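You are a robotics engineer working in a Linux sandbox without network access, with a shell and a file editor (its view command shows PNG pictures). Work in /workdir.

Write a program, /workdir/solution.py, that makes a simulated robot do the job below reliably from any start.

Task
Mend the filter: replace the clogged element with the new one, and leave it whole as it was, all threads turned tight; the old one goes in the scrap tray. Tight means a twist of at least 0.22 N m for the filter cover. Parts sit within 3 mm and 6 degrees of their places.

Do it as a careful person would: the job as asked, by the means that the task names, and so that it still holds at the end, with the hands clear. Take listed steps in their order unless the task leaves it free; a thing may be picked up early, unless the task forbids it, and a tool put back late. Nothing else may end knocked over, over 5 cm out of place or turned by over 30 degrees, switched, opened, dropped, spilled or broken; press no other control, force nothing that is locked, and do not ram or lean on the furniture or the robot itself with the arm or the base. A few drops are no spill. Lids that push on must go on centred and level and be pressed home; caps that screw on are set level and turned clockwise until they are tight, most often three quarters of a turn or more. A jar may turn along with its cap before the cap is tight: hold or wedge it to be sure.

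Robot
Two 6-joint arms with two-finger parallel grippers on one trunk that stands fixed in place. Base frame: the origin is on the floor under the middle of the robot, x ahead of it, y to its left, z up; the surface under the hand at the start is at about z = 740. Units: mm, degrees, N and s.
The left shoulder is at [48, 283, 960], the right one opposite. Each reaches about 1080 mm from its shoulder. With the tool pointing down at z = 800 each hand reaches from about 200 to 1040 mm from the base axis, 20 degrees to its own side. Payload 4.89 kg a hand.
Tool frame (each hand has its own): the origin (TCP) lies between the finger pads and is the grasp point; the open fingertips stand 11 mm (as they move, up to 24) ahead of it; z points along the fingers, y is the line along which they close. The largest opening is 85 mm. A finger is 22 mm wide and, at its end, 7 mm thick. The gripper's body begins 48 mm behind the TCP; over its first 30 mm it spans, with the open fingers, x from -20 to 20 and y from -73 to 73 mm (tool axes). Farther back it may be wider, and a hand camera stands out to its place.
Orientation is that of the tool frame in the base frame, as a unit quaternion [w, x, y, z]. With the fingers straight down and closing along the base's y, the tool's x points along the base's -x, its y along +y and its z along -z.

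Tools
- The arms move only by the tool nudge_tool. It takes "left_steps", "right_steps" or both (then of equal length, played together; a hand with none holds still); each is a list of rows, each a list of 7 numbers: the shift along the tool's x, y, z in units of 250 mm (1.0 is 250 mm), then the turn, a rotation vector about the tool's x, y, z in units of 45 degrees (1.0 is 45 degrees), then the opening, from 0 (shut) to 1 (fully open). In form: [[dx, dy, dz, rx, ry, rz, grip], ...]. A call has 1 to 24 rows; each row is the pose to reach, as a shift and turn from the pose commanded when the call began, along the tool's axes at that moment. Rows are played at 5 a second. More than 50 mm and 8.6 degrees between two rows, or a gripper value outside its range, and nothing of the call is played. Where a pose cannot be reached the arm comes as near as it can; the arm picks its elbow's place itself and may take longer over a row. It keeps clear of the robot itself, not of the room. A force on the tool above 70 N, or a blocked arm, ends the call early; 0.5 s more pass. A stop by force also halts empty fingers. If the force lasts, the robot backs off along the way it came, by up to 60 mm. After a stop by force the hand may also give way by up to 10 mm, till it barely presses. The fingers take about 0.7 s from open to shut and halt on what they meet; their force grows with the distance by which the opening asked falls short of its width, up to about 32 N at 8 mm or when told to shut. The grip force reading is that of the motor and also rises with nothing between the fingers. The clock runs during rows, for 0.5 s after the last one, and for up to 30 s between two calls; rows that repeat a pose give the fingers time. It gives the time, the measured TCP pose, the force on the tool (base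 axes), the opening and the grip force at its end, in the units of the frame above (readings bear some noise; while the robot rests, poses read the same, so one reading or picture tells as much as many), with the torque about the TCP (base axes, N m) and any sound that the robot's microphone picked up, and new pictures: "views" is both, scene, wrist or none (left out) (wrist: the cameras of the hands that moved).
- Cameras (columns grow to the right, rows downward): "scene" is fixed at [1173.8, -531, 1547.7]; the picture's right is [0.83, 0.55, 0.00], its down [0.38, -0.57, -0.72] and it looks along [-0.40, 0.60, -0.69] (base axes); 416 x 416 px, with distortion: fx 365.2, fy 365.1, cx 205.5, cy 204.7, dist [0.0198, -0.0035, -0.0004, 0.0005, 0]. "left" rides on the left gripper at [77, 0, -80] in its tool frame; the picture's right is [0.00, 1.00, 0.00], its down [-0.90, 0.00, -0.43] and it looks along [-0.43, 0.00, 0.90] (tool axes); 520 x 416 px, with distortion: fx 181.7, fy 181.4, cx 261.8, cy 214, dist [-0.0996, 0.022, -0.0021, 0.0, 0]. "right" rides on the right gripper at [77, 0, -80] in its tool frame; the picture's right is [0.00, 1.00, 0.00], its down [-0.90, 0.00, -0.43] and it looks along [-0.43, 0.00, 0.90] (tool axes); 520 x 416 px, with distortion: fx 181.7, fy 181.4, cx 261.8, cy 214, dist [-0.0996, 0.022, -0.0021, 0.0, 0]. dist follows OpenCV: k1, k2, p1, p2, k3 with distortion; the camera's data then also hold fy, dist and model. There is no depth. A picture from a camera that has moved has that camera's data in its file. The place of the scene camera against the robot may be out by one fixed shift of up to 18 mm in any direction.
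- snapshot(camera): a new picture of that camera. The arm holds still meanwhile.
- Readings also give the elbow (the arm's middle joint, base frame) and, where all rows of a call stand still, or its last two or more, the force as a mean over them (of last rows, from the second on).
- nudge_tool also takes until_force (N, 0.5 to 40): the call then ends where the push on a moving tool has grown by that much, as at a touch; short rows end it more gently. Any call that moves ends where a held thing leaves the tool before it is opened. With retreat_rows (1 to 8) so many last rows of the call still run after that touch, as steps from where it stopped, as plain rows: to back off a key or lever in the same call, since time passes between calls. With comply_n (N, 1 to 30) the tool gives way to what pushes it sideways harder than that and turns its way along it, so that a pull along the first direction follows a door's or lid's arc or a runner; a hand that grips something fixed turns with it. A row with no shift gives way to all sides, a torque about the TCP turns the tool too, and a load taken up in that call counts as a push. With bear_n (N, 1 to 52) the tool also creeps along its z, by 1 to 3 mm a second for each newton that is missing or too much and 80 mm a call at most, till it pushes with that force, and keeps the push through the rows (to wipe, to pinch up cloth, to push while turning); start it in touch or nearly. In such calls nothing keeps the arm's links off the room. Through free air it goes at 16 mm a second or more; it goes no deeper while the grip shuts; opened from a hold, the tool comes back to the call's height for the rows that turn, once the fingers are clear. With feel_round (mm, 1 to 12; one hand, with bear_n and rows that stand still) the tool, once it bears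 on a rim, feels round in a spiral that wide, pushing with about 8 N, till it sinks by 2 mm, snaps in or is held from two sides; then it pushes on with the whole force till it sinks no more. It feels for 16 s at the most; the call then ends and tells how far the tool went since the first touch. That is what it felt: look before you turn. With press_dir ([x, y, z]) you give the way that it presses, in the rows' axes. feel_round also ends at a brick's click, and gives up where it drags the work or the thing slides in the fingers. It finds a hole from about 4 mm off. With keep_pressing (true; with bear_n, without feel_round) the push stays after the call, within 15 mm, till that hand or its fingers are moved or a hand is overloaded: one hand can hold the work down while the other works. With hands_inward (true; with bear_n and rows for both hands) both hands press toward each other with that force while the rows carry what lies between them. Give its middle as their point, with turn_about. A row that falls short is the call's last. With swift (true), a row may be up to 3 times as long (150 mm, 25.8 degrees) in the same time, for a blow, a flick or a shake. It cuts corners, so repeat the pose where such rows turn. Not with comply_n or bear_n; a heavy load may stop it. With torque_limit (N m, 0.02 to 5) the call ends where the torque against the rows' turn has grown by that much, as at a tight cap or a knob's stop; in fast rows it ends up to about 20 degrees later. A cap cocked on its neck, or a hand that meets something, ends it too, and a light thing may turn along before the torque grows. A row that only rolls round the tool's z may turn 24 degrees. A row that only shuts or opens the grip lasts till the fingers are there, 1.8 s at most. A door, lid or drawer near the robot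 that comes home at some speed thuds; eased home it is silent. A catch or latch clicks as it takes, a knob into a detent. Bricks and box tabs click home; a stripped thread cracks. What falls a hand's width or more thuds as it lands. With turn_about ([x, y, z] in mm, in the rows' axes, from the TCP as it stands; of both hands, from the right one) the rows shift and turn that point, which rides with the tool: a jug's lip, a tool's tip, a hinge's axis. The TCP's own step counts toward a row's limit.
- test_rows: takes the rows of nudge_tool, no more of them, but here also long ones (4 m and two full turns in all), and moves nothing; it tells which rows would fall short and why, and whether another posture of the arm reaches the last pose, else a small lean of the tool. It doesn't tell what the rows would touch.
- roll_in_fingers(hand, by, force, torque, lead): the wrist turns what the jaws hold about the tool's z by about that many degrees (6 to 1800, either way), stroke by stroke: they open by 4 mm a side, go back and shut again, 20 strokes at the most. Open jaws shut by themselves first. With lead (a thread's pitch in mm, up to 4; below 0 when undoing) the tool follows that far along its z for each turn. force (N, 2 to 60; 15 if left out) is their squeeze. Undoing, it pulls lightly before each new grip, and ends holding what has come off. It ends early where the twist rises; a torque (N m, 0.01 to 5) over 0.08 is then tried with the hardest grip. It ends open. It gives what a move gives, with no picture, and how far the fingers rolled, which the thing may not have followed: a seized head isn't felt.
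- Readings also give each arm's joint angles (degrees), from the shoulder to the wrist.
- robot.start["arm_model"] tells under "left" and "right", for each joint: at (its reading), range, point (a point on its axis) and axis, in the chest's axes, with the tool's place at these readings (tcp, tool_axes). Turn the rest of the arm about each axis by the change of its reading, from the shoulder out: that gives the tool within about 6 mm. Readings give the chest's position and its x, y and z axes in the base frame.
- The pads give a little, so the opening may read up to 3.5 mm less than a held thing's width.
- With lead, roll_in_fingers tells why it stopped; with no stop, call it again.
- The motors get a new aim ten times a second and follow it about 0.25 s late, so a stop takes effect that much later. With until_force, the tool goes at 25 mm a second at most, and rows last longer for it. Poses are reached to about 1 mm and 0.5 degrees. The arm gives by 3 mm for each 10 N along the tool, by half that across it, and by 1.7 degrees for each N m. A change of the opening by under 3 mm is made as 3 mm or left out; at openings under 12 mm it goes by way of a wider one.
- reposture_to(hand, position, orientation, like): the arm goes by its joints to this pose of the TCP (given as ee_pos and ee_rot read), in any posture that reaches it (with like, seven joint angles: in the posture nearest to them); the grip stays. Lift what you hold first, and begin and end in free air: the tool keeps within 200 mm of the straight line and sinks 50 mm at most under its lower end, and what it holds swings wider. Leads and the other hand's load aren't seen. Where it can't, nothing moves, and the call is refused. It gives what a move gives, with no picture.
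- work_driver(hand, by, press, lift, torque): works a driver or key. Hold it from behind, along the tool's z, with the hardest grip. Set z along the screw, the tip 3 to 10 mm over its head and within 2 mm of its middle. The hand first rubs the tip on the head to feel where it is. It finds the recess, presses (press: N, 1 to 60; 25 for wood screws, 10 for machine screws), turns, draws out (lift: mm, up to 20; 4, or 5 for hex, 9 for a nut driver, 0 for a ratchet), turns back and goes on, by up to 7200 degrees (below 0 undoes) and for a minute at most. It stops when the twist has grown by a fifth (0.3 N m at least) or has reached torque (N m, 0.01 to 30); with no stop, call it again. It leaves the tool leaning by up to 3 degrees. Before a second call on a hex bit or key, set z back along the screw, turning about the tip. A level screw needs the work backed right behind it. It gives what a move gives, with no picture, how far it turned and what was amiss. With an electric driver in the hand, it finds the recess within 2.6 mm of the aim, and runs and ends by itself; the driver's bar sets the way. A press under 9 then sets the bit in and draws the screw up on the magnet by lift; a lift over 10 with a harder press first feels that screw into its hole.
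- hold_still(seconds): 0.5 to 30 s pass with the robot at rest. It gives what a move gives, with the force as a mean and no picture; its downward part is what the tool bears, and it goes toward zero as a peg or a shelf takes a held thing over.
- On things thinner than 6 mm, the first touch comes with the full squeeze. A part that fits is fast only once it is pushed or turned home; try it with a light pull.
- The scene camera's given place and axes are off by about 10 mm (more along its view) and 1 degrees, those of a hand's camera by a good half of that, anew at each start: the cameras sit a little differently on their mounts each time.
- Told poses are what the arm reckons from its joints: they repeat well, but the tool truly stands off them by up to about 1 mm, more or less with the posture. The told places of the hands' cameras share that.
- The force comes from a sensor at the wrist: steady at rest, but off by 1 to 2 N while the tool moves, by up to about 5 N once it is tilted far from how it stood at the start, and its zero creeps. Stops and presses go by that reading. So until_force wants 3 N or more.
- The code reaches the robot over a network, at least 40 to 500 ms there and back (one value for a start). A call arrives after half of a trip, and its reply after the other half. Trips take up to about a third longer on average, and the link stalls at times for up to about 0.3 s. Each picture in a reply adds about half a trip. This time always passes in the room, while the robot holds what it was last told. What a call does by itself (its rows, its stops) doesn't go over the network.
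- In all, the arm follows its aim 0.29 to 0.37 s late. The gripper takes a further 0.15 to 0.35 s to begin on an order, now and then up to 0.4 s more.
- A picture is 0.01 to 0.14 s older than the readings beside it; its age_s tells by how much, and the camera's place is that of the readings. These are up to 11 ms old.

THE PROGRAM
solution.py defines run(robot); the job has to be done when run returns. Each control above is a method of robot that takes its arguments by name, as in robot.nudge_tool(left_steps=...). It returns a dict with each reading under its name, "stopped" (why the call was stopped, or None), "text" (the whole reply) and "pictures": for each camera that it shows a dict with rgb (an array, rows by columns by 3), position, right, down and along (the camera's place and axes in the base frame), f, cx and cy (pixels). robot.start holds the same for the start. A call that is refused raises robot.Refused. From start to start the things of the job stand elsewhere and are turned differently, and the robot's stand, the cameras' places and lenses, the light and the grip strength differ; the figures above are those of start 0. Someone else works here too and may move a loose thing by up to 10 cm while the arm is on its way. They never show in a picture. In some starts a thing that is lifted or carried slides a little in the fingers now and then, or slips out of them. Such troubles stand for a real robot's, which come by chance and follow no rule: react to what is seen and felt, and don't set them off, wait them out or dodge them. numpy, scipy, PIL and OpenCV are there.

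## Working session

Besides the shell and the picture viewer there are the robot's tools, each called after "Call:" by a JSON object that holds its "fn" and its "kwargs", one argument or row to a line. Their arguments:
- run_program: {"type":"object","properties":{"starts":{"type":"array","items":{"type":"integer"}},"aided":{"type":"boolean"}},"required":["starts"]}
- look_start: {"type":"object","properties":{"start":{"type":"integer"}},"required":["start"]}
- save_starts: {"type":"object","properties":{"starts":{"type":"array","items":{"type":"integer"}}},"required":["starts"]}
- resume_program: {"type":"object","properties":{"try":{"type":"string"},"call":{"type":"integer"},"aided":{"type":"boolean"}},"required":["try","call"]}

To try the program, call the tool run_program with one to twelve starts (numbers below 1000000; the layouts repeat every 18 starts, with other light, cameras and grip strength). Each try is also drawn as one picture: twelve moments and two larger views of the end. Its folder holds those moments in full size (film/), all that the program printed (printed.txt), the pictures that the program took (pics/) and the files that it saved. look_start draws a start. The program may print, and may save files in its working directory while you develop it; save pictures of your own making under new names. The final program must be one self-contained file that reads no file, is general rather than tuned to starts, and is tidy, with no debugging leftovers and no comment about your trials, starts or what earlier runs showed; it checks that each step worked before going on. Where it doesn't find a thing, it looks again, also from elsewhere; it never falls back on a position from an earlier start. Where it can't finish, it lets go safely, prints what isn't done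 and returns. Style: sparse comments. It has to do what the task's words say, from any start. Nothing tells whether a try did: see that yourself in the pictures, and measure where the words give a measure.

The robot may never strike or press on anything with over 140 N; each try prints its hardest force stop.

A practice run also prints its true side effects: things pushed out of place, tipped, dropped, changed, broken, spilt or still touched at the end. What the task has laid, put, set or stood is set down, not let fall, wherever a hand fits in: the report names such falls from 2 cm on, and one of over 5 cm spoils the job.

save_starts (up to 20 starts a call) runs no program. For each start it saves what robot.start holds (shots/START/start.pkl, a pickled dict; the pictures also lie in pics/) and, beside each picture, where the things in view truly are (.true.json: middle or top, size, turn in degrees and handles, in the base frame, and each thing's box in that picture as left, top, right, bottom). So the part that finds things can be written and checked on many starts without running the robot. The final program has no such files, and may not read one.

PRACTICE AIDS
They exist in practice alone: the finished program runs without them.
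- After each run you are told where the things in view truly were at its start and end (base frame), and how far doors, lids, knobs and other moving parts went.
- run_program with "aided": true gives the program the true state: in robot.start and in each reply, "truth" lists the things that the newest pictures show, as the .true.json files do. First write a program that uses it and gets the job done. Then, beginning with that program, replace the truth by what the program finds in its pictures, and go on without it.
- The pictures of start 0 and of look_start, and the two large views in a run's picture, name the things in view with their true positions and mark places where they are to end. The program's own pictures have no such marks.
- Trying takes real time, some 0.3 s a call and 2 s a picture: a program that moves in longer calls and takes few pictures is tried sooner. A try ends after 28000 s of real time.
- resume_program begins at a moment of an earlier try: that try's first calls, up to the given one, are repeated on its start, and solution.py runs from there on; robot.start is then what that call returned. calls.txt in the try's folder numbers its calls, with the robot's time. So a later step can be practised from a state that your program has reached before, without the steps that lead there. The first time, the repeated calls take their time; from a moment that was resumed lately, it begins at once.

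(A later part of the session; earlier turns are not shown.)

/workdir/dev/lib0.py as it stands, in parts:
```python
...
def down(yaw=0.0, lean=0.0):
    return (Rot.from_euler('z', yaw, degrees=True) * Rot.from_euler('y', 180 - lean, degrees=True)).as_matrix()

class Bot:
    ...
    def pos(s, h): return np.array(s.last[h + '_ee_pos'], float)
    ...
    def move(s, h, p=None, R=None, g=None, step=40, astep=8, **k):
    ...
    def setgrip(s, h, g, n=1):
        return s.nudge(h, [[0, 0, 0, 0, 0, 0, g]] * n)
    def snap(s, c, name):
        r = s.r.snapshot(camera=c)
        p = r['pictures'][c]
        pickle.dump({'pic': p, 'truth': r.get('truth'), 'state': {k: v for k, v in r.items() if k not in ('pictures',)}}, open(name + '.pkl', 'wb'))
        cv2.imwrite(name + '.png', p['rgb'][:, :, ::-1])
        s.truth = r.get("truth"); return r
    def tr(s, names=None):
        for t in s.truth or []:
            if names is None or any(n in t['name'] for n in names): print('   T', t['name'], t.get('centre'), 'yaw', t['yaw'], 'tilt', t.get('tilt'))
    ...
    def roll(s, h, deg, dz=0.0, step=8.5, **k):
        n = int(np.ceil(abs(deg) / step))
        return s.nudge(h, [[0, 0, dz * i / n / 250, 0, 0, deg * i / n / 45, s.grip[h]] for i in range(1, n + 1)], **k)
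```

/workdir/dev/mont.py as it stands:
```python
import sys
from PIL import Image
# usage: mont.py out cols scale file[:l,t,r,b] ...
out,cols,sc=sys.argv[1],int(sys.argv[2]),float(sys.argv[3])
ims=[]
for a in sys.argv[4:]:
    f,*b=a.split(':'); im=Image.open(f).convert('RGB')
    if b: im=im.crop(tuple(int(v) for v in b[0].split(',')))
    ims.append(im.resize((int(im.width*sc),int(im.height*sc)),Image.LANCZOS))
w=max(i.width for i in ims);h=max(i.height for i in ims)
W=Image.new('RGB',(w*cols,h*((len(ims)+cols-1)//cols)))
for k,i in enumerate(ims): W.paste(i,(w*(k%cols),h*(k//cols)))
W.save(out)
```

Call:
{"fn": "resume_program", "kwargs": {
  "try": "006_start4",
  "call": 77,
  "aided": true
}}

```text
start 4: the program ran to its end; ended at 247 s after 36 calls; force stops 0; side effects: rf old is still touched; picture: runs/007_start4/film.png
truly, at the start (base frame, mm): new element middle [933.0, 159.0, 780.0], turned 162.0 degrees; filter cover middle [770.0, 60.0, 848.0], turned 90.0 degrees; scrap tray top [760.0, -190.0, 744.0], turned 92.0 degrees; leaflet middle [532.0, 41.0, 873.0], turned 85.0 degrees; scrap tray middle [760.0, -190.0, 756.0], turned 92.0 degrees; wipes carton middle [430.0, 530.0, 795.0], turned 84.0 degrees
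truly, at the end (base frame, mm): new element middle [933.0, 159.0, 780.0], turned 162.0 degrees; bypass valve middle [760.0, 201.0, 753.0], turned 90.0 degrees; hold-down spring middle [760.0, 200.0, 769.0], turned 90.0 degrees; filter cover middle [860.0, 260.0, 777.0], turned 0.0 degrees; clogged element middle [759.0, 300.0, 886.0], turned 90.0 degrees; scrap tray top [760.0, -190.0, 744.0], turned 92.0 degrees; scrap tray middle [760.0, -190.0, 756.0], turned 92.0 degrees; leaflet middle [532.0, 41.0, 873.0], turned 85.0 degrees
 t 187.5 pos [770.4, 60.8, 872.1] F [0.2, 0.0, 0.2] T [0.02, 0.05, 0.0] w 50.4 0.1 []
valve t 190.7 pos [770.4, 60.7, 872.1] F [0.2, 0.1, 0.6] T [-0.01, 0.07, 0.0] w 31.3 30.7 []
pull t 193.1 pos [770.5, 60.5, 874.6] F [0.6, 0.0, -0.2] T [0.02, 0.09, 0.01] w 31.3 31.0 []
pull t 194.8 pos [770.3, 60.6, 877.0] F [0.1, -0.3, -0.4] T [0.06, 0.01, -0.01] w 31.3 31.0 []
pull t 196.5 pos [770.3, 60.7, 879.9] F [0.3, 0.3, -0.5] T [-0.01, 0.03, 0.0] w 31.3 31.2 []
pull t 198.1 pos [770.4, 60.7, 881.7] F [0.8, 0.2, -0.7] T [-0.03, 0.11, -0.01] w 31.3 30.8 []
pull t 200.0 pos [770.6, 60.5, 902.3] F [0.6, 0.4, -0.5] T [-0.05, 0.07, -0.01] w 31.3 31.0 []
   T bypass valve [770.0, 60.0, 881.0] yaw 90.0 tilt 0
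   T hold-down spring [770.0, 60.0, 897.0] yaw 90.0 tilt 0
   T clogged element [770.0, 60.0, 806.0] yaw 90.0 tilt 0
 t 203.9 pos [759.4, 199.4, 900.3] F [0.7, -0.3, 0.0] T [0.06, 0.08, 0.01] w 31.3 31.2 []
 t 206.4 pos [759.4, 200.1, 779.9] F [0.2, -0.5, 0.0] T [0.08, 0.03, 0.01] w 31.3 30.6 []
set t 209.3 pos [760.2, 200.8, 774.0] F [0.7, 0.0, 1.0] T [0.0, 0.08, -0.01] w 31.3 31.0 ["stopped in row 10 (left hand): the force on the tool changed by as much as was asked; the commanded pose now lies on the row's line, as far along as the tool got"]
   T bypass valve [760.0, 201.0, 753.0] yaw 90.0 tilt 0
   T hold-down spring [760.0, 200.0, 769.0] yaw 90.0 tilt 0
   T clogged element [770.0, 60.0, 806.0] yaw 90.0 tilt 0
elem t 223.8 pos [770.6, 58.8, 848.3] F [-0.1, 0.6, 0.4] T [-0.06, 0.01, -0.01] w 38.4 31.0 []
pull t 225.4 pos [770.3, 59.1, 850.1] F [0.2, 0.0, -1.3] T [0.02, 0.01, -0.01] w 38.4 30.8 []
pull t 227.1 pos [770.5, 59.1, 853.0] F [0.3, 0.0, -1.5] T [0.02, 0.04, -0.01] w 38.4 30.8 []
pull t 228.8 pos [770.5, 59.2, 855.5] F [0.2, 0.0, -1.6] T [0.0, 0.01, -0.02] w 38.4 30.6 []
pull t 230.5 pos [770.5, 58.9, 857.9] F [-0.1, 0.4, -1.4] T [-0.06, -0.02, -0.01] w 38.4 30.9 []
pull t 232.2 pos [770.6, 59.1, 860.4] F [0.2, 0.4, -1.1] T [-0.05, 0.04, -0.02] w 38.4 30.6 []
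pull t 236.1 pos [770.1, 59.8, 930.4] F [0.6, -0.1, -1.1] T [0.03, 0.11, 0.0] w 38.4 30.8 []
   T bypass valve [760.0, 201.0, 753.0] yaw 90.0 tilt 0
   T hold-down spring [760.0, 200.0, 769.0] yaw 90.0 tilt 0
   T clogged element [769.0, 60.0, 885.0] yaw 90.0 tilt 0
 t 241.2 pos [760.0, 299.8, 930.5] F [0.4, -0.1, -1.1] T [0.01, 0.03, 0.0] w 38.4 30.3 []
```

```bash
cd /workdir; d=runs/007_start4; python3 dev/mont.py pics/m.png 4 2.2 $d/a0.png:170,150,350,350 $d/a1.png:170,150,350,350 $d/a2.png:190,170,370,370 $d/a3.png:170,150,350,350 $d/a4.png:170,130,350,330 $d/a5.png:170,110,350,310 $d/a7.png:170,110,350,310 $d/a8.png:170,50,350,250
```

```text
(no output)
```

View /workdir/pics/m.png

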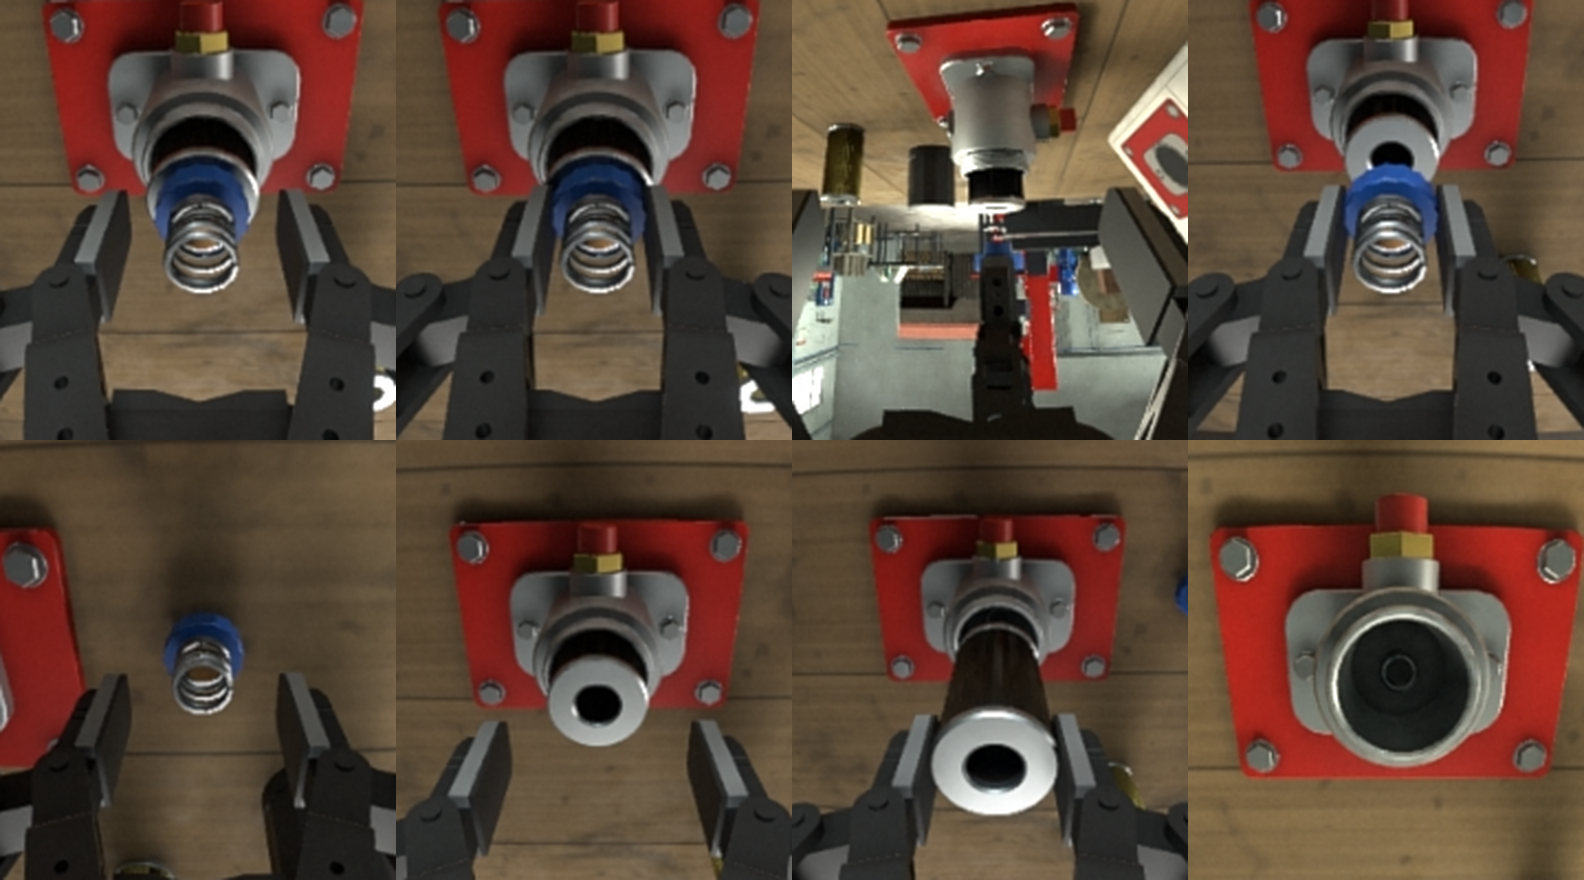

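```bash
cd /workdir && tail -1 runs/007_start4/calls.txt; cat > dev/e5.py <<'EOF'
def run(robot):
    b = Bot(robot); h = 'left'; b.grip[h] = 0
    F = np.array([770.4, 60., 0])
    def br(tag):
        L = b.last; print(tag, 'pos', L[h + '_ee_pos'], 'F', L[h + '_wrist_force'], 'w', L[h + '_width'], bool(L['stopped']), [l for l in L['text'].split('\n') if 'heard' in l])
    def go(p, **k):
        b.move(h, p, down(), **k); b.move(h, p, down(), **k)
    b.move('right', F + [0, -170, 930], down(0)); b.move('right', F + [0, -170, 880], down(80, 40))
    go(F + [0, 0, 930])
    for dx in [0, 1.5, 3, -1.5, -3, 0]:
        go(F + [dx, 0, 908], step=10)
        b.move(h, F + [dx, 0, 840], down(), step=3, until_force=5); br('elem %.1f' % dx)
    b.snap(h, 'a0'); b.tr(['clog'])
    b.setgrip(h, 60 / 85); b.move(h, F + [0, 0, 900]); b.snap(h, 'a1'); b.tr(['clog'])
    go([760.2, 200.8, 900]); go([760.2, 200.8, 774], step=15); b.setgrip(h, 0); br('valve')
    b.move(h, [760, 200, 895], step=20); go(F + [0, 0, 895], step=20)
    for dx in [0, 1, 2, 3, -1, -2, -3, 0]:
        go(F + [dx, 0, 884], step=10)
        b.move(h, F + [dx, 0, 866], down(), step=1, until_force=4); br('valve %.1f' % dx)
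    b.setgrip(h, 60 / 85); b.move(h, F + [0, 0, 930], g=1); b.snap(h, 'a2'); b.tr(['clog', 'valve', 'spring'])
    go([860.4, 260.7, 930]); go([860.4, 260.7, 797], step=15); b.setgrip(h, 0); br('cover')
    b.move(h, [860, 260, 955], step=20); go(F + [0, 0, 955], step=20); b.snap(h, 'a3')
    for dx in [0, 1.5, 3, -1.5, -3, 0]:
        go(F + [dx, 0, 945], step=10)
        b.move(h, F + [dx, 0, 866], down(), step=3.5, until_force=5); br('cover %.1f' % dx)
    b.snap(h, 'a4'); b.tr(['cover'])
EOF
cat dev/lib0.py dev/e5.py > solution.py
```

```text
113 246.8 s snapshot
```

Call:
{"fn": "resume_program", "kwargs": {
  "try": "007_start4",
  "call": 113,
  "aided": true
}}

```text
start 4: the program ran to its end; ended at 446 s after 89 calls; force stops 0; side effects: rf cover is still touched; picture: runs/008_start4/film.png
truly, at the start (base frame, mm): new element middle [933.0, 159.0, 780.0], turned 162.0 degrees; filter cover middle [770.0, 60.0, 848.0], turned 90.0 degrees; scrap tray top [760.0, -190.0, 744.0], turned 92.0 degrees; leaflet middle [532.0, 41.0, 873.0], turned 85.0 degrees; scrap tray middle [760.0, -190.0, 756.0], turned 92.0 degrees; wipes carton middle [430.0, 530.0, 795.0], turned 84.0 degrees
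truly, at the end (base frame, mm): new element middle [933.0, 159.0, 780.0], turned 162.0 degrees; filter cover middle [767.0, 60.0, 859.0], turned 0.0 degrees; scrap tray top [760.0, -190.0, 744.0], turned 92.0 degrees; scrap tray middle [760.0, -190.0, 756.0], turned 92.0 degrees; leaflet middle [532.0, 41.0, 873.0], turned 85.0 degrees
elem 0.0 pos [770.5, 59.9, 848.2] F [0.8, -0.3, -0.1] w 38.4 True []
elem 1.5 pos [771.8, 60.1, 848.4] F [0.0, -0.2, 0.6] w 38.4 True []
elem 3.0 pos [773.1, 60.2, 848.6] F [0.1, 0.0, 0.6] w 38.4 True []
elem -1.5 pos [769.0, 59.5, 903.6] F [0.5, -0.3, 0.5] w 38.4 True []
elem -3.0 pos [768.7, 60.2, 903.2] F [1.0, -0.5, 0.1] w 38.4 True []
elem 0.0 pos [770.9, 59.7, 902.8] F [0.5, 0.2, 1.5] w 38.4 True []
   T clogged element [769.0, 59.0, 861.0] yaw 90.0 tilt 4
   T clogged element [770.0, 60.0, 806.0] yaw 90.0 tilt 0
valve pos [760.5, 201.0, 774.3] F [0.2, -0.1, 0.4] w 31.3 False []
valve 0.0 pos [770.7, 60.3, 872.4] F [0.3, -0.6, 0.6] w 31.3 True []
valve 1.0 pos [771.7, 59.8, 872.4] F [0.1, -0.2, 0.7] w 31.3 True []
valve 2.0 pos [772.4, 59.9, 878.2] F [0.3, -0.2, 0.2] w 31.3 True []
valve 3.0 pos [772.9, 60.2, 878.3] F [0.5, -0.3, 0.8] w 31.3 True []
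valve -1.0 pos [770.0, 59.6, 872.5] F [0.5, 0.3, 1.1] w 31.3 True []
valve -2.0 pos [769.2, 60.3, 872.6] F [0.8, 0.0, 0.7] w 31.3 True []
valve -3.0 pos [767.9, 60.2, 878.8] F [0.8, 0.3, 0.0] w 31.3 True []
valve 0.0 pos [770.6, 60.4, 872.5] F [0.7, -0.5, 0.8] w 31.3 True []
   T bypass valve [770.0, 60.0, 851.0] yaw 90.0 tilt 0
   T hold-down spring [770.0, 59.0, 867.0] yaw 90.0 tilt 0
   T clogged element [770.0, 60.0, 806.0] yaw 90.0 tilt 0
cover pos [861.3, 260.6, 796.6] F [0.5, -0.2, 0.6] w 58.0 False []
cover 0.0 pos [771.0, 60.1, 874.0] F [2.4, 1.9, 0.7] w 58.0 True []
cover 1.5 pos [772.5, 60.2, 874.2] F [0.6, -0.1, 0.9] w 58.0 True []
cover 3.0 pos [772.9, 60.3, 874.1] F [0.0, 0.4, 0.4] w 58.0 True []
cover -1.5 pos [768.8, 60.4, 878.6] F [0.7, -0.2, 0.4] w 58.0 True []
cover -3.0 pos [767.4, 59.3, 878.8] F [0.6, 0.0, 0.7] w 58.0 True []
cover 0.0 pos [769.8, 59.8, 878.5] F [0.5, 0.1, 0.3] w 58.0 True []
   T filter cover [767.0, 60.0, 859.0] yaw 0.0 tilt 1
```

```bash
cd /workdir && tail -22 runs/008_start4/calls.txt | head -8; cat > dev/e6.py <<'EOF'
def run(robot):
    b = Bot(robot); h = 'left'; b.grip[h] = 0
    F = np.array([770.3, 60., 0])
    def br(tag):
        L = b.last; print(tag, 'pos', L[h + '_ee_pos'], 'F', L[h + '_wrist_force'], 'Tz', L[h + '_ft_torque'][2], 'q', L[h + '_joint angles'][-1], 'w', L[h + '_width'], (L['stopped'] or '')[:70], [l for l in L['text'].split('\n') if 'heard' in l])
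    br('start')
    for i in range(3):
        b.roll(h, 50, bear_n=5, torque_limit=0.2); br('turn')
    b.move(h, b.pos(h) + [0, 0, 3], step=1); br('pull')
    b.move(h, b.pos(h) - [0, 0, 0], step=1)
    for k in range(8):
        z = b.pos(h)[2]
        b.setgrip(h, 1); b.move(h, F + [0, 0, z], down(0)); b.move(h, F + [0, 0, z], down(90)); b.setgrip(h, 0); br('grip')
        b.roll(h, 180, 1, step=7.5, torque_limit=0.2); br('turn')
        if b.last['stopped']: break
    for i in range(6):
        b.roll(h, 3); br('more')
    b.snap('scene', 'a0'); b.tr(['cover'])
EOF
cat dev/lib0.py dev/e6.py > solution.py
```

```text
181 388.6 s nudge_tool
182 389.9 s nudge_tool
183 390.3 s snapshot
184 392.1 s nudge_tool
185 393.3 s nudge_tool
186 398.9 s nudge_tool
187 401.6 s nudge_tool
188 402.9 s nudge_tool
```

Call:
{"fn": "resume_program", "kwargs": {
  "try": "008_start4",
  "call": 186,
  "aided": true
}}

```text
start 4: the program ran to its end; ended at 444 s after 17 calls; force stops 1, the hardest at 100 N; side effects: none; picture: runs/009_start4/film.png
truly, at the start (base frame, mm): new element middle [933.0, 159.0, 780.0], turned 162.0 degrees; filter cover middle [770.0, 60.0, 848.0], turned 90.0 degrees; scrap tray top [760.0, -190.0, 744.0], turned 92.0 degrees; leaflet middle [532.0, 41.0, 873.0], turned 85.0 degrees; scrap tray middle [760.0, -190.0, 756.0], turned 92.0 degrees; wipes carton middle [430.0, 530.0, 795.0], turned 84.0 degrees
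truly, at the end (base frame, mm): new element middle [933.0, 159.0, 780.0], turned 162.0 degrees; bypass valve middle [760.0, 121.0, 761.0], turned 101.0 degrees; hold-down spring middle [701.0, 221.0, 751.0], turned 20.0 degrees; filter cover middle [861.0, 292.0, 777.0], turned 0.0 degrees; clogged element middle [770.0, 59.0, 806.0], turned 84.0 degrees; scrap tray top [760.0, -190.0, 744.0], turned 92.0 degrees; scrap tray middle [760.0, -190.0, 756.0], turned 92.0 degrees; leaflet middle [532.0, 41.0, 873.0], turned 85.0 degrees
start pos [766.9, 104.3, 834.4] F [0.5, -0.2, 0.5] Tz 0.02 q 14.9 w 0.0  []
turn pos [766.2, 104.7, 823.2] F [0.0, -0.2, -0.4] Tz 0.01 q -35.0 w 0.0  []
turn pos [766.3, 105.1, 810.8] F [0.4, 0.0, 0.6] Tz 0.0 q -85.2 w 0.0  []
turn pos [769.1, 107.4, 803.6] F [1.4, 0.8, 0.1] Tz 0.03 q -125.1 w 0.0 stopped in row 6 (left hand): the torque grew by the amount asked; the []
pull pos [769.3, 107.2, 806.9] F [1.1, -0.1, 0.0] Tz 0.04 q -125.1 w 0.0  []
grip pos [765.4, 57.6, 812.8] F [-10.9, 0.9, 12.0] Tz -0.02 q 107.0 w 69.5  []
turn pos [769.3, 56.4, 815.2] F [10.2, -4.7, 3.8] Tz -0.21 q 107.0 w 61.9 stopped in row 2 (left hand): the torque grew by the amount asked; the []
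more pos [770.3, 56.8, 816.0] F [6.4, -5.4, 6.2] Tz 1.27 q 106.3 w 60.1  []
more pos [770.2, 57.3, 816.2] F [10.8, -4.2, 1.3] Tz 1.41 q 103.5 w 60.9  []
more pos [770.1, 58.6, 816.0] F [9.7, 1.7, 2.6] Tz 1.42 q 100.7 w 61.1  []
more pos [770.2, 59.5, 815.9] F [9.2, 2.8, 4.8] Tz 1.49 q 97.6 w 61.5  []
more pos [770.2, 59.3, 815.7] F [9.7, 1.6, 5.8] Tz 1.2 q 94.5 w 61.9  []
more pos [770.0, 58.9, 815.5] F [7.0, 2.9, 1.1] Tz 0.93 q 91.3 w 61.9  []
   T filter cover [861.0, 292.0, 777.0] yaw 0.0 tilt 0
```

```bash
cd /workdir; cat > dev/e7.py <<'EOF'
def run(robot):
    b = Bot(robot); h = 'left'
    T = {t['name']: t for t in robot.start['truth']}
    F = np.array([*T['filter cover']['centre'][:2], 0.])
    def br(tag):
        L = b.last; print(tag, 'pos', L[h + '_ee_pos'], 'F', L[h + '_wrist_force'], 'Tz', L[h + '_ft_torque'][2], 'q', L[h + '_joint angles'][-1], 'w', L[h + '_width'], (L['stopped'] or '')[:70], [l for l in L['text'].split('\n') if 'heard' in l])
    def tr(n):
        for t in b.last.get('truth') or []:
            if n in t['name']: return t
    b.move(h, [*b.pos(h)[:2], 1080]); b.move(h, F + [-60, 60, 1060], down()); b.move(h, F + [0, 0, 930], down())
    z = 868
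    for k in range(8):
        b.move(h, F + [0, 0, z], down(-90), step=15); b.setgrip(h, 0)
        b.roll(h, -180, -1)
        b.move(h, b.pos(h) + [0, 0, 3], step=1)
        if b.last[h + '_wrist_force'][2] > -2.5: break
        b.move(h, b.pos(h) - [0, 0, 0], step=1)
        b.setgrip(h, 1); z += 1
        b.move(h, F + [0, 0, z], down(0))
    br('free after %d' % k)
    b.move(h, F + [0, 0, 868], step=1, until_force=5); br('set')
    for i in range(3):
        b.roll(h, 50, bear_n=5, torque_limit=0.2); br('turn')
    b.move(h, b.pos(h) + [0, 0, 3], step=1); br('pull')
    b.move(h, b.pos(h) - [0, 0, 0], step=1)
    for k in range(8):
        z = b.pos(h)[2]
        b.setgrip(h, 1); b.move(h, F + [0, 0, z], down(0)); b.move(h, F + [0, 0, z], down(90)); b.setgrip(h, 0)
        b.roll(h, 180, 1, step=7.5, torque_limit=0.2); br('turn')
        if b.last['stopped']: break
    for i in range(4):
        b.roll(h, 3); br('more'); print(tr('cover'))
    b.setgrip(h, 1); b.move(h, F + [0, 0, 930], down(0))
    b.snap(h, 'a0'); E = np.array(tr('new')['centre']); E[2] = 0
    b.move(h, E + [0, 0, 900], down(0)); b.snap(h, 'a1'); b.move(h, E + [0, 0, 880], down(0)); print(E); E = np.array(tr('new')['centre']); E[2] = 0; print(E)
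    b.move(h, E + [0, 0, 822], step=15); b.setgrip(h, 0); b.move(h, E + [0, 0, 835]); b.snap(h, 'a2')
    old = None
    for i in range(24):
        b.move(h, [[780, 300, 835], [860, 340, 835]][i % 2], step=20)
        t = tr('new'); rel = np.round(np.array(t['centre']) - b.pos(h))
        if old is None or np.abs(rel - old[0]).max() > 1 or t['tilt'] != old[1] or b.last['stopped']:
            print(i, b.last['t'], 'rel', rel, t['tilt'], t['yaw'], b.last[h + '_width'], b.last['stopped']); old = rel, t['tilt']; b.snap(h, 'c%d' % i)
        if b.last['stopped']: break
EOF
cat dev/lib0.py dev/e7.py > solution.py
```

```text
(no output)
```

Call:
{"fn": "run_program", "kwargs": {
  "starts": [0,2,4,8,12,13],
  "aided": true
}}

```text
start 0: the program ran to its end; ended at 261 s after 117 calls; force stops 0; side effects: rf new is still touched; picture: runs/010_start0/film.png
truly, at the start (base frame, mm): new element middle [900.0, 211.0, 780.0], turned 64.0 degrees; filter cover middle [870.0, 60.0, 848.0], turned 90.0 degrees; scrap tray top [860.0, -190.0, 744.0], turned 92.0 degrees; leaflet middle [639.0, 26.0, 873.0], turned 87.0 degrees; wipes carton middle [530.0, 530.0, 795.0], turned 84.0 degrees
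truly, at the end (base frame, mm): new element middle [861.0, 340.0, 793.0], turned 64.0 degrees; filter cover middle [870.0, 60.0, 848.0], turned 79.0 degrees; scrap tray top [860.0, -190.0, 744.0], turned 92.0 degrees; leaflet middle [639.0, 26.0, 873.0], turned 87.0 degrees; wipes carton middle [530.0, 530.0, 795.0], turned 84.0 degrees
free after 5 pos [870.1, 60.2, 876.9] F [-0.4, 0.3, -0.8] Tz -0.01 q 105.4 w 58.0  []
set pos [869.8, 60.3, 874.2] F [-0.3, 0.4, 0.5] Tz 0.0 q 105.3 w 58.0 stopped in row 7 (left hand): the force on the tool changed by as much []
turn pos [870.4, 60.8, 873.6] F [2.9, 0.8, 4.8] Tz 0.04 q 55.3 w 58.0  []
turn pos [870.5, 60.4, 873.3] F [3.0, 0.8, 5.6] Tz 0.06 q 5.5 w 58.0  []
turn pos [870.4, 60.0, 873.3] F [2.0, -2.3, 3.1] Tz 0.04 q -44.8 w 58.0  []
pull pos [870.4, 60.0, 873.3] F [2.6, -2.1, -0.1] Tz 0.04 q -44.9 w 58.0  []
turn pos [870.1, 61.0, 871.7] F [-3.3, 2.2, 0.0] Tz 0.04 q -74.9 w 58.8  []
turn pos [870.1, 60.9, 871.6] F [-0.6, 3.7, 0.0] Tz 0.05 q -74.7 w 58.8  []
turn pos [870.0, 60.8, 870.5] F [2.3, 2.8, 0.4] Tz 0.06 q -74.8 w 58.8  []
turn pos [869.9, 61.5, 869.6] F [2.1, 2.3, -0.2] Tz 0.06 q -74.9 w 58.8  []
turn pos [870.0, 60.5, 868.7] F [-0.5, 0.2, 0.0] Tz 0.04 q -74.6 w 58.8  []
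turn pos [869.6, 59.6, 869.0] F [0.2, 0.0, 0.9] Tz -0.28 q 75.3 w 58.8 stopped in row 6 (left hand): the torque grew by the amount asked; the []
more pos [869.5, 59.8, 869.0] F [-0.2, 0.0, 0.2] Tz 0.3 q 73.3 w 58.8  []
{'name': 'filter cover', 'centre': [870.0, 60.0, 848.0], 'size': [58.0, 58.0, 74.0], 'yaw': 88.0, 'tilt': 0, 'foot_top_z': [811.0, 885.0]}
more pos [869.5, 59.8, 869.0] F [-0.4, 0.0, -0.3] Tz 0.35 q 70.2 w 58.8  []
{'name': 'filter cover', 'centre': [870.0, 60.0, 848.0], 'size': [58.0, 58.0, 74.0], 'yaw': 85.0, 'tilt': 0, 'foot_top_z': [811.0, 885.0]}
more pos [869.5, 59.8, 869.0] F [-0.5, -0.2, -0.4] Tz 0.4 q 67.4 w 58.8  []
{'name': 'filter cover', 'centre': [870.0, 60.0, 848.0], 'size': [58.0, 58.0, 74.0], 'yaw': 82.0, 'tilt': 0, 'foot_top_z': [811.0, 885.0]}
more pos [869.4, 59.9, 869.0] F [-0.6, -0.1, -0.1] Tz 0.39 q 64.4 w 58.8  []
{'name': 'filter cover', 'centre': [870.0, 60.0, 848.0], 'size': [58.0, 58.0, 74.0], 'yaw': 79.0, 'tilt': 0, 'foot_top_z': [811.0, 885.0]}
[900. 211.   0.]
[900. 211.   0.]
0 221.7 rel [  0.  -0. -42.] 0 64.0 39.3 None

start 2: the program ran to its end; ended at 278 s after 117 calls; force stops 0; side effects: rf new is still touched; picture: runs/010_start2/film.png
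truly, at the start (base frame, mm): new element middle [842.0, 217.0, 780.0], turned 123.0 degrees; filter cover middle [820.0, 60.0, 848.0], turned 90.0 degrees; scrap tray top [810.0, -190.0, 744.0], turned 92.0 degrees; leaflet middle [599.0, -70.0, 873.0], turned 95.0 degrees; wipes carton middle [480.0, 530.0, 795.0], turned 84.0 degrees
truly, at the end (base frame, mm): new element middle [860.0, 340.0, 793.0], turned 122.0 degrees; filter cover middle [820.0, 60.0, 848.0], turned 80.0 degrees; scrap tray top [810.0, -190.0, 744.0], turned 92.0 degrees; leaflet middle [599.0, -70.0, 873.0], turned 95.0 degrees; wipes carton middle [480.0, 530.0, 795.0], turned 84.0 degrees
free after 5 pos [819.5, 60.4, 876.2] F [0.1, 0.0, -0.7] Tz -0.03 q 106.4 w 58.1  []
set pos [819.7, 60.0, 874.3] F [-0.1, 0.0, -0.1] Tz -0.01 q 106.5 w 58.1 stopped in row 8 (left hand): the force on the tool changed by as much []
turn pos [819.6, 59.9, 873.9] F [-2.8, 1.6, 4.5] Tz 0.05 q 56.7 w 58.1  []
turn pos [819.6, 60.1, 873.9] F [-2.5, 1.9, 4.2] Tz 0.06 q 6.4 w 58.1  []
turn pos [819.6, 60.2, 873.6] F [-3.0, 1.7, 4.0] Tz 0.03 q -43.4 w 58.1  []
pull pos [819.6, 60.2, 873.6] F [-2.7, 1.4, -1.1] Tz 0.02 q -43.4 w 58.1  []
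turn pos [819.8, 60.1, 872.7] F [0.4, -0.3, 0.7] Tz 0.05 q -73.7 w 58.9  []
turn pos [819.7, 59.8, 871.9] F [0.4, -0.2, 0.0] Tz 0.03 q -73.5 w 58.9  []
turn pos [819.7, 59.3, 871.4] F [-3.7, -2.7, 2.1] Tz 0.02 q -73.8 w 58.9  []
turn pos [819.7, 60.2, 870.7] F [0.0, -0.2, 0.2] Tz 0.01 q -74.0 w 58.9  []
turn pos [819.5, 60.2, 869.8] F [0.0, 0.3, 0.7] Tz 0.04 q -73.7 w 58.9  []
turn pos [819.8, 60.1, 870.1] F [-0.5, 0.5, 0.7] Tz -0.26 q 76.0 w 58.9 stopped in row 6 (left hand): the torque grew by the amount asked; the []
more pos [819.8, 60.1, 870.1] F [-0.1, -0.3, 0.3] Tz 0.28 q 74.0 w 58.9  []
{'name': 'filter cover', 'centre': [820.0, 60.0, 848.0], 'size': [58.0, 58.0, 74.0], 'yaw': 88.0, 'tilt': 0, 'foot_top_z': [811.0, 885.0]}
more pos [819.8, 60.1, 870.1] F [0.3, -0.4, 0.3] Tz 0.34 q 70.9 w 58.9  []
{'name': 'filter cover', 'centre': [820.0, 60.0, 848.0], 'size': [58.0, 58.0, 74.0], 'yaw': 85.0, 'tilt': 0, 'foot_top_z': [811.0, 885.0]}
more pos [819.8, 60.1, 870.1] F [0.1, -0.7, 0.2] Tz 0.39 q 68.2 w 58.9  []
{'name': 'filter cover', 'centre': [820.0, 60.0, 848.0], 'size': [58.0, 58.0, 74.0], 'yaw': 83.0, 'tilt': 0, 'foot_top_z': [811.0, 885.0]}
more pos [819.8, 60.1, 870.0] F [-0.1, -0.2, 0.5] Tz 0.39 q 65.2 w 58.9  []
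{'name': 'filter cover', 'centre': [820.0, 60.0, 848.0], 'size': [58.0, 58.0, 74.0], 'yaw': 79.0, 'tilt': 0, 'foot_top_z': [811.0, 885.0]}
[842. 217.   0.]
[842. 217.   0.]
0 234.8 rel [ -0.   0. -42.] 0 122.0 38.6 None

start 4: the program ran to its end; ended at 262 s after 97 calls; force stops 0; side effects: none; picture: runs/010_start4/film.png
truly, at the start (base frame, mm): new element middle [933.0, 159.0, 780.0], turned 162.0 degrees; filter cover middle [770.0, 60.0, 848.0], turned 90.0 degrees; scrap tray top [760.0, -190.0, 744.0], turned 92.0 degrees; leaflet middle [532.0, 41.0, 873.0], turned 85.0 degrees; scrap tray middle [760.0, -190.0, 756.0], turned 92.0 degrees; wipes carton middle [430.0, 530.0, 795.0], turned 84.0 degrees
truly, at the end (base frame, mm): new element middle [822.0, 322.0, 780.0], turned 159.0 degrees; filter cover middle [770.0, 60.0, 848.0], turned 81.0 degrees; scrap tray top [760.0, -190.0, 744.0], turned 92.0 degrees; leaflet middle [532.0, 41.0, 873.0], turned 85.0 degrees; scrap tray middle [760.0, -190.0, 756.0], turned 92.0 degrees
free after 5 pos [770.1, 60.5, 876.3] F [0.3, -0.1, -0.7] Tz 0.0 q 107.2 w 58.0  []
set pos [770.3, 60.4, 874.5] F [-0.2, 0.0, 0.6] Tz -0.02 q 107.2 w 58.0 stopped in row 7 (left hand): the force on the tool changed by as much []
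turn pos [770.2, 60.4, 874.1] F [-1.6, 1.4, 5.6] Tz 0.05 q 57.3 w 58.0  []
turn pos [770.4, 60.1, 873.7] F [-2.0, 1.3, 5.7] Tz 0.04 q 7.3 w 58.0  []
turn pos [770.4, 60.0, 873.4] F [-0.6, 0.6, 5.8] Tz 0.06 q -42.5 w 58.0  []
pull pos [770.4, 60.0, 873.4] F [0.4, 0.3, 0.1] Tz 0.02 q -42.5 w 58.0  []
turn pos [770.2, 60.2, 872.6] F [0.1, -0.1, 0.5] Tz 0.06 q -72.6 w 58.8  []
turn pos [770.0, 60.1, 872.1] F [2.0, -1.1, 2.8] Tz 0.06 q -72.7 w 58.8  []
turn pos [770.1, 60.5, 871.7] F [-3.1, 2.2, 0.3] Tz 0.05 q -73.1 w 58.8  []
turn pos [770.0, 60.6, 870.1] F [0.0, 4.2, 0.0] Tz 0.05 q -73.1 w 58.8  []
turn pos [770.0, 60.1, 869.0] F [-0.2, 1.1, 2.9] Tz 0.04 q -72.8 w 58.8  []
turn pos [770.1, 60.2, 869.0] F [0.4, 0.6, 0.4] Tz -0.25 q 78.6 w 58.8 stopped in row 6 (left hand): the torque grew by the amount asked; the []
more pos [770.1, 60.2, 869.0] F [0.4, -0.1, 0.3] Tz 0.26 q 76.7 w 58.8  []
{'name': 'filter cover', 'centre': [770.0, 60.0, 848.0], 'size': [58.0, 58.0, 74.0], 'yaw': 89.0, 'tilt': 0, 'foot_top_z': [811.0, 885.0]}
more pos [770.1, 60.2, 869.0] F [0.4, 0.0, 0.5] Tz 0.33 q 73.7 w 58.8  []
{'name': 'filter cover', 'centre': [770.0, 60.0, 848.0], 'size': [58.0, 58.0, 74.0], 'yaw': 86.0, 'tilt': 0, 'foot_top_z': [811.0, 885.0]}
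more pos [770.1, 60.2, 868.9] F [0.6, 0.0, 0.1] Tz 0.36 q 71.0 w 58.8  []
{'name': 'filter cover', 'centre': [770.0, 60.0, 848.0], 'size': [58.0, 58.0, 74.0], 'yaw': 84.0, 'tilt': 0, 'foot_top_z': [811.0, 885.0]}
more pos [770.1, 60.2, 868.9] F [0.7, -0.1, 0.5] Tz 0.4 q 68.0 w 58.8  []
{'name': 'filter cover', 'centre': [770.0, 60.0, 848.0], 'size': [58.0, 58.0, 74.0], 'yaw': 81.0, 'tilt': 0, 'foot_top_z': [811.0, 885.0]}
[933. 159.   0.]
[933. 159.   0.]
0 256.2 rel [  0.   0. -42.] 0 161.0 39.9 None
2 261.0 rel [ 42.  22. -55.] 0 159.0 26.0 stopped in row 5 (left hand): the held thing left the tool; the commanded pose is now the measured one

start 8: the program ran to its end; ended at 257 s after 117 calls; force stops 0; side effects: rf new is still touched; picture: runs/010_start8/film.png
truly, at the start (base frame, mm): new element middle [768.0, 177.0, 780.0], turned -173.0 degrees; filter cover middle [770.0, 60.0, 848.0], turned 90.0 degrees; scrap tray top [760.0, -190.0, 744.0], turned 92.0 degrees; leaflet middle [489.0, 46.0, 873.0], turned 87.0 degrees; wipes carton middle [430.0, 530.0, 795.0], turned 84.0 degrees; scrap tray middle [760.0, -190.0, 756.0], turned 92.0 degrees
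truly, at the end (base frame, mm): new element middle [860.0, 341.0, 793.0], turned -173.0 degrees; filter cover middle [770.0, 60.0, 848.0], turned 79.0 degrees; scrap tray top [760.0, -190.0, 744.0], turned 92.0 degrees; leaflet middle [489.0, 46.0, 873.0], turned 87.0 degrees; scrap tray middle [760.0, -190.0, 756.0], turned 92.0 degrees
free after 5 pos [770.3, 59.7, 876.8] F [-0.8, 1.1, -0.7] Tz 0.01 q 107.2 w 58.1  []
set pos [770.1, 59.6, 874.6] F [-0.1, -0.1, 0.8] Tz 0.02 q 107.3 w 58.1 stopped in row 7 (left hand): the force on the tool changed by as much []
turn pos [770.7, 60.1, 874.1] F [1.2, 1.3, 5.7] Tz 0.06 q 57.2 w 58.1  []
turn pos [770.8, 59.6, 873.8] F [1.5, 0.2, 6.0] Tz 0.06 q 7.4 w 58.1  []
turn pos [770.4, 59.6, 873.4] F [-0.6, -0.4, 6.0] Tz 0.07 q -42.6 w 58.1  []
pull pos [770.4, 59.6, 873.4] F [0.9, -0.7, 0.3] Tz 0.03 q -42.6 w 58.1  []
turn pos [770.1, 60.1, 872.7] F [-0.3, -0.5, -0.7] Tz 0.04 q -72.6 w 58.7  []
turn pos [770.0, 60.4, 872.0] F [2.1, 1.5, 2.0] Tz 0.05 q -72.6 w 58.7  []
turn pos [770.1, 60.7, 870.6] F [-2.5, 1.5, -0.5] Tz 0.05 q -73.0 w 58.7  []
turn pos [770.1, 60.1, 869.8] F [0.2, -0.8, 2.3] Tz 0.06 q -73.2 w 58.7  []
turn pos [770.1, 60.0, 869.0] F [-0.1, -0.3, 2.6] Tz 0.05 q -72.7 w 58.7  []
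turn pos [770.0, 59.9, 868.7] F [-0.2, 0.4, 0.0] Tz -0.26 q 77.1 w 58.7 stopped in row 6 (left hand): the torque grew by the amount asked; the []
more pos [770.0, 60.0, 868.7] F [-0.5, -0.1, -0.3] Tz 0.3 q 75.2 w 58.7  []
{'name': 'filter cover', 'centre': [770.0, 60.0, 848.0], 'size': [58.0, 58.0, 74.0], 'yaw': 88.0, 'tilt': 0, 'foot_top_z': [811.0, 885.0]}
more pos [770.0, 60.0, 868.7] F [0.1, -0.1, -0.1] Tz 0.35 q 72.3 w 58.7  []
{'name': 'filter cover', 'centre': [770.0, 60.0, 848.0], 'size': [58.0, 58.0, 74.0], 'yaw': 85.0, 'tilt': 0, 'foot_top_z': [811.0, 885.0]}
more pos [770.0, 60.0, 868.7] F [-0.3, -0.8, -0.3] Tz 0.39 q 69.3 w 58.7  []
{'name': 'filter cover', 'centre': [770.0, 60.0, 848.0], 'size': [58.0, 58.0, 74.0], 'yaw': 82.0, 'tilt': 0, 'foot_top_z': [811.0, 885.0]}
more pos [770.0, 60.0, 868.6] F [-0.1, -0.7, -0.5] Tz 0.42 q 66.4 w 58.7  []
{'name': 'filter cover', 'centre': [770.0, 60.0, 848.0], 'size': [58.0, 58.0, 74.0], 'yaw': 79.0, 'tilt': 0, 'foot_top_z': [811.0, 885.0]}
[768. 177.   0.]
[768. 177.   0.]
0 218.1 rel [  0.   0. -42.] 0 -173.0 39.6 None

start 12: the program ran to its end; ended at 260 s after 117 calls; force stops 0; side effects: rf new is still touched; picture: runs/010_start12/film.png
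truly, at the start (base frame, mm): new element middle [736.0, 169.0, 780.0], turned -80.0 degrees; filter cover middle [770.0, 10.0, 848.0], turned 90.0 degrees; scrap tray top [760.0, -240.0, 744.0], turned 92.0 degrees; leaflet middle [504.0, 68.0, 873.0], turned 80.0 degrees; scrap tray middle [760.0, -240.0, 756.0], turned 92.0 degrees
truly, at the end (base frame, mm): new element middle [859.0, 340.0, 792.0], turned -80.0 degrees; filter cover middle [770.0, 10.0, 848.0], turned 79.0 degrees; scrap tray top [760.0, -240.0, 744.0], turned 92.0 degrees; scrap tray middle [760.0, -240.0, 756.0], turned 92.0 degrees; leaflet middle [504.0, 68.0, 873.0], turned 80.0 degrees
free after 5 pos [769.4, 9.6, 876.9] F [0.4, 0.5, -0.9] Tz -0.01 q 110.7 w 58.0  []
set pos [770.0, 10.3, 875.0] F [0.7, 0.5, 0.6] Tz 0.0 q 110.7 w 58.0 stopped in row 6 (left hand): the force on the tool changed by as much []
turn pos [770.4, 10.3, 874.8] F [0.7, 2.3, 5.1] Tz 0.05 q 60.5 w 58.0  []
turn pos [770.5, 10.1, 874.5] F [3.9, -0.5, 2.7] Tz 0.03 q 10.6 w 58.0  []
turn pos [770.2, 9.8, 874.4] F [3.1, -0.2, 4.4] Tz 0.05 q -39.0 w 58.0  []
pull pos [770.2, 9.8, 874.5] F [4.6, -0.8, -0.9] Tz 0.04 q -39.0 w 58.0  []
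turn pos [770.1, 10.5, 873.7] F [-4.0, 2.9, -0.4] Tz 0.05 q -69.5 w 58.8  []
turn pos [770.2, 10.1, 873.1] F [-2.2, 0.8, -0.2] Tz 0.01 q -69.5 w 58.8  []
turn pos [770.0, 10.1, 872.1] F [2.1, -2.0, -0.3] Tz 0.04 q -69.4 w 58.8  []
turn pos [770.4, 10.3, 871.0] F [-0.4, 3.6, -0.6] Tz 0.05 q -69.5 w 58.8  []
turn pos [770.0, 9.5, 870.4] F [1.6, -2.1, 1.5] Tz 0.04 q -69.6 w 58.8  []
turn pos [770.0, 9.6, 871.2] F [0.4, -0.5, 0.2] Tz -0.27 q 80.6 w 58.8 stopped in row 6 (left hand): the torque grew by the amount asked; the []
more pos [770.0, 9.6, 871.2] F [0.3, -0.1, -0.3] Tz 0.3 q 78.6 w 58.8  []
{'name': 'filter cover', 'centre': [770.0, 10.0, 848.0], 'size': [58.0, 58.0, 74.0], 'yaw': 88.0, 'tilt': 0, 'foot_top_z': [811.0, 885.0]}
more pos [770.0, 9.6, 871.1] F [-0.2, -0.2, -0.1] Tz 0.32 q 75.8 w 58.8  []
{'name': 'filter cover', 'centre': [770.0, 10.0, 848.0], 'size': [58.0, 58.0, 74.0], 'yaw': 85.0, 'tilt': 0, 'foot_top_z': [811.0, 885.0]}
more pos [770.0, 9.6, 871.1] F [-0.1, -0.2, -0.7] Tz 0.38 q 72.8 w 58.8  []
{'name': 'filter cover', 'centre': [770.0, 10.0, 848.0], 'size': [58.0, 58.0, 74.0], 'yaw': 82.0, 'tilt': 0, 'foot_top_z': [811.0, 885.0]}
more pos [770.0, 9.6, 871.1] F [-0.2, -0.1, -0.7] Tz 0.38 q 69.8 w 58.8  []
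{'name': 'filter cover', 'centre': [770.0, 10.0, 848.0], 'size': [58.0, 58.0, 74.0], 'yaw': 79.0, 'tilt': 0, 'foot_top_z': [811.0, 885.0]}
[736. 169.   0.]
[736. 169.   0.]
0 220.6 rel [ -1.   0. -42.] 0 -80.0 39.5 None

start 13: the program ran to its end; ended at 259 s after 112 calls; force stops 0; side effects: none; picture: runs/010_start13/film.png
truly, at the start (base frame, mm): new element middle [904.0, 234.0, 780.0], turned -88.0 degrees; filter cover middle [870.0, 60.0, 848.0], turned 90.0 degrees; scrap tray top [860.0, -190.0, 744.0], turned 92.0 degrees; wipes carton middle [530.0, 530.0, 795.0], turned 84.0 degrees; leaflet middle [602.0, 60.0, 873.0], turned 89.0 degrees
truly, at the end (base frame, mm): new element middle [784.0, 303.0, 780.0], turned -92.0 degrees; filter cover middle [870.0, 60.0, 848.0], turned 79.0 degrees; scrap tray top [860.0, -190.0, 744.0], turned 92.0 degrees; leaflet middle [602.0, 60.0, 873.0], turned 89.0 degrees; wipes carton middle [530.0, 530.0, 795.0], turned 84.0 degrees
free after 5 pos [869.6, 59.9, 876.5] F [0.2, 0.0, -1.1] Tz 0.0 q 105.1 w 58.0  []
set pos [870.0, 60.0, 874.2] F [0.3, 0.6, 0.6] Tz -0.01 q 105.1 w 58.0 stopped in row 7 (left hand): the force on the tool changed by as much []
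turn pos [870.4, 60.3, 873.9] F [0.1, 0.2, 4.2] Tz 0.05 q 55.3 w 58.0  []
turn pos [870.4, 60.2, 873.7] F [-0.6, 0.7, 5.8] Tz 0.05 q 5.2 w 58.0  []
turn pos [870.2, 60.1, 873.5] F [-0.4, 0.5, 4.2] Tz 0.05 q -44.6 w 58.0  []
pull pos [870.2, 60.1, 873.5] F [-0.5, 0.1, -1.9] Tz 0.01 q -44.7 w 58.0  []
turn pos [869.9, 60.2, 872.9] F [5.9, 0.9, 2.0] Tz 0.02 q -74.5 w 58.8  []
turn pos [870.0, 60.9, 871.9] F [3.7, 0.9, -0.2] Tz 0.04 q -74.9 w 58.8  []
turn pos [870.3, 60.4, 871.1] F [-1.8, 4.1, -0.1] Tz 0.05 q -74.9 w 58.8  []
turn pos [870.4, 60.8, 869.8] F [-2.4, 4.7, -0.1] Tz 0.08 q -74.6 w 58.8  []
turn pos [870.2, 61.2, 869.0] F [-2.1, 4.2, 0.2] Tz 0.04 q -74.8 w 58.8  []
turn pos [869.8, 59.7, 868.7] F [-0.1, 1.6, 0.3] Tz -0.24 q 74.0 w 58.8 stopped in row 6 (left hand): the torque grew by the amount asked; the []
more pos [869.8, 59.7, 868.7] F [0.1, 0.4, -0.7] Tz 0.3 q 72.8 w 58.8  []
{'name': 'filter cover', 'centre': [870.0, 60.0, 848.0], 'size': [58.0, 58.0, 74.0], 'yaw': 88.0, 'tilt': 0, 'foot_top_z': [811.0, 885.0]}
more pos [869.8, 59.7, 868.7] F [0.1, 0.2, -0.2] Tz 0.34 q 69.7 w 58.8  []
{'name': 'filter cover', 'centre': [870.0, 60.0, 848.0], 'size': [58.0, 58.0, 74.0], 'yaw': 85.0, 'tilt': 0, 'foot_top_z': [811.0, 885.0]}
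more pos [869.8, 59.7, 868.7] F [0.2, 0.6, -0.6] Tz 0.4 q 66.7 w 58.8  []
{'name': 'filter cover', 'centre': [870.0, 60.0, 848.0], 'size': [58.0, 58.0, 74.0], 'yaw': 82.0, 'tilt': 0, 'foot_top_z': [811.0, 885.0]}
more pos [869.7, 59.5, 868.8] F [0.1, 0.2, -0.6] Tz 0.41 q 63.8 w 58.8  []
{'name': 'filter cover', 'centre': [870.0, 60.0, 848.0], 'size': [58.0, 58.0, 74.0], 'yaw': 79.0, 'tilt': 0, 'foot_top_z': [811.0, 885.0]}
[904. 234.   0.]
[904. 234.   0.]
0 228.4 rel [ -0.   0. -45.] 0 -89.0 38.9 None
17 258.5 rel [-56. -27. -55.] 0 -92.0 0.0 stopped in row 4 (left hand): the held thing left the tool; the commanded pose is now the measured one
```

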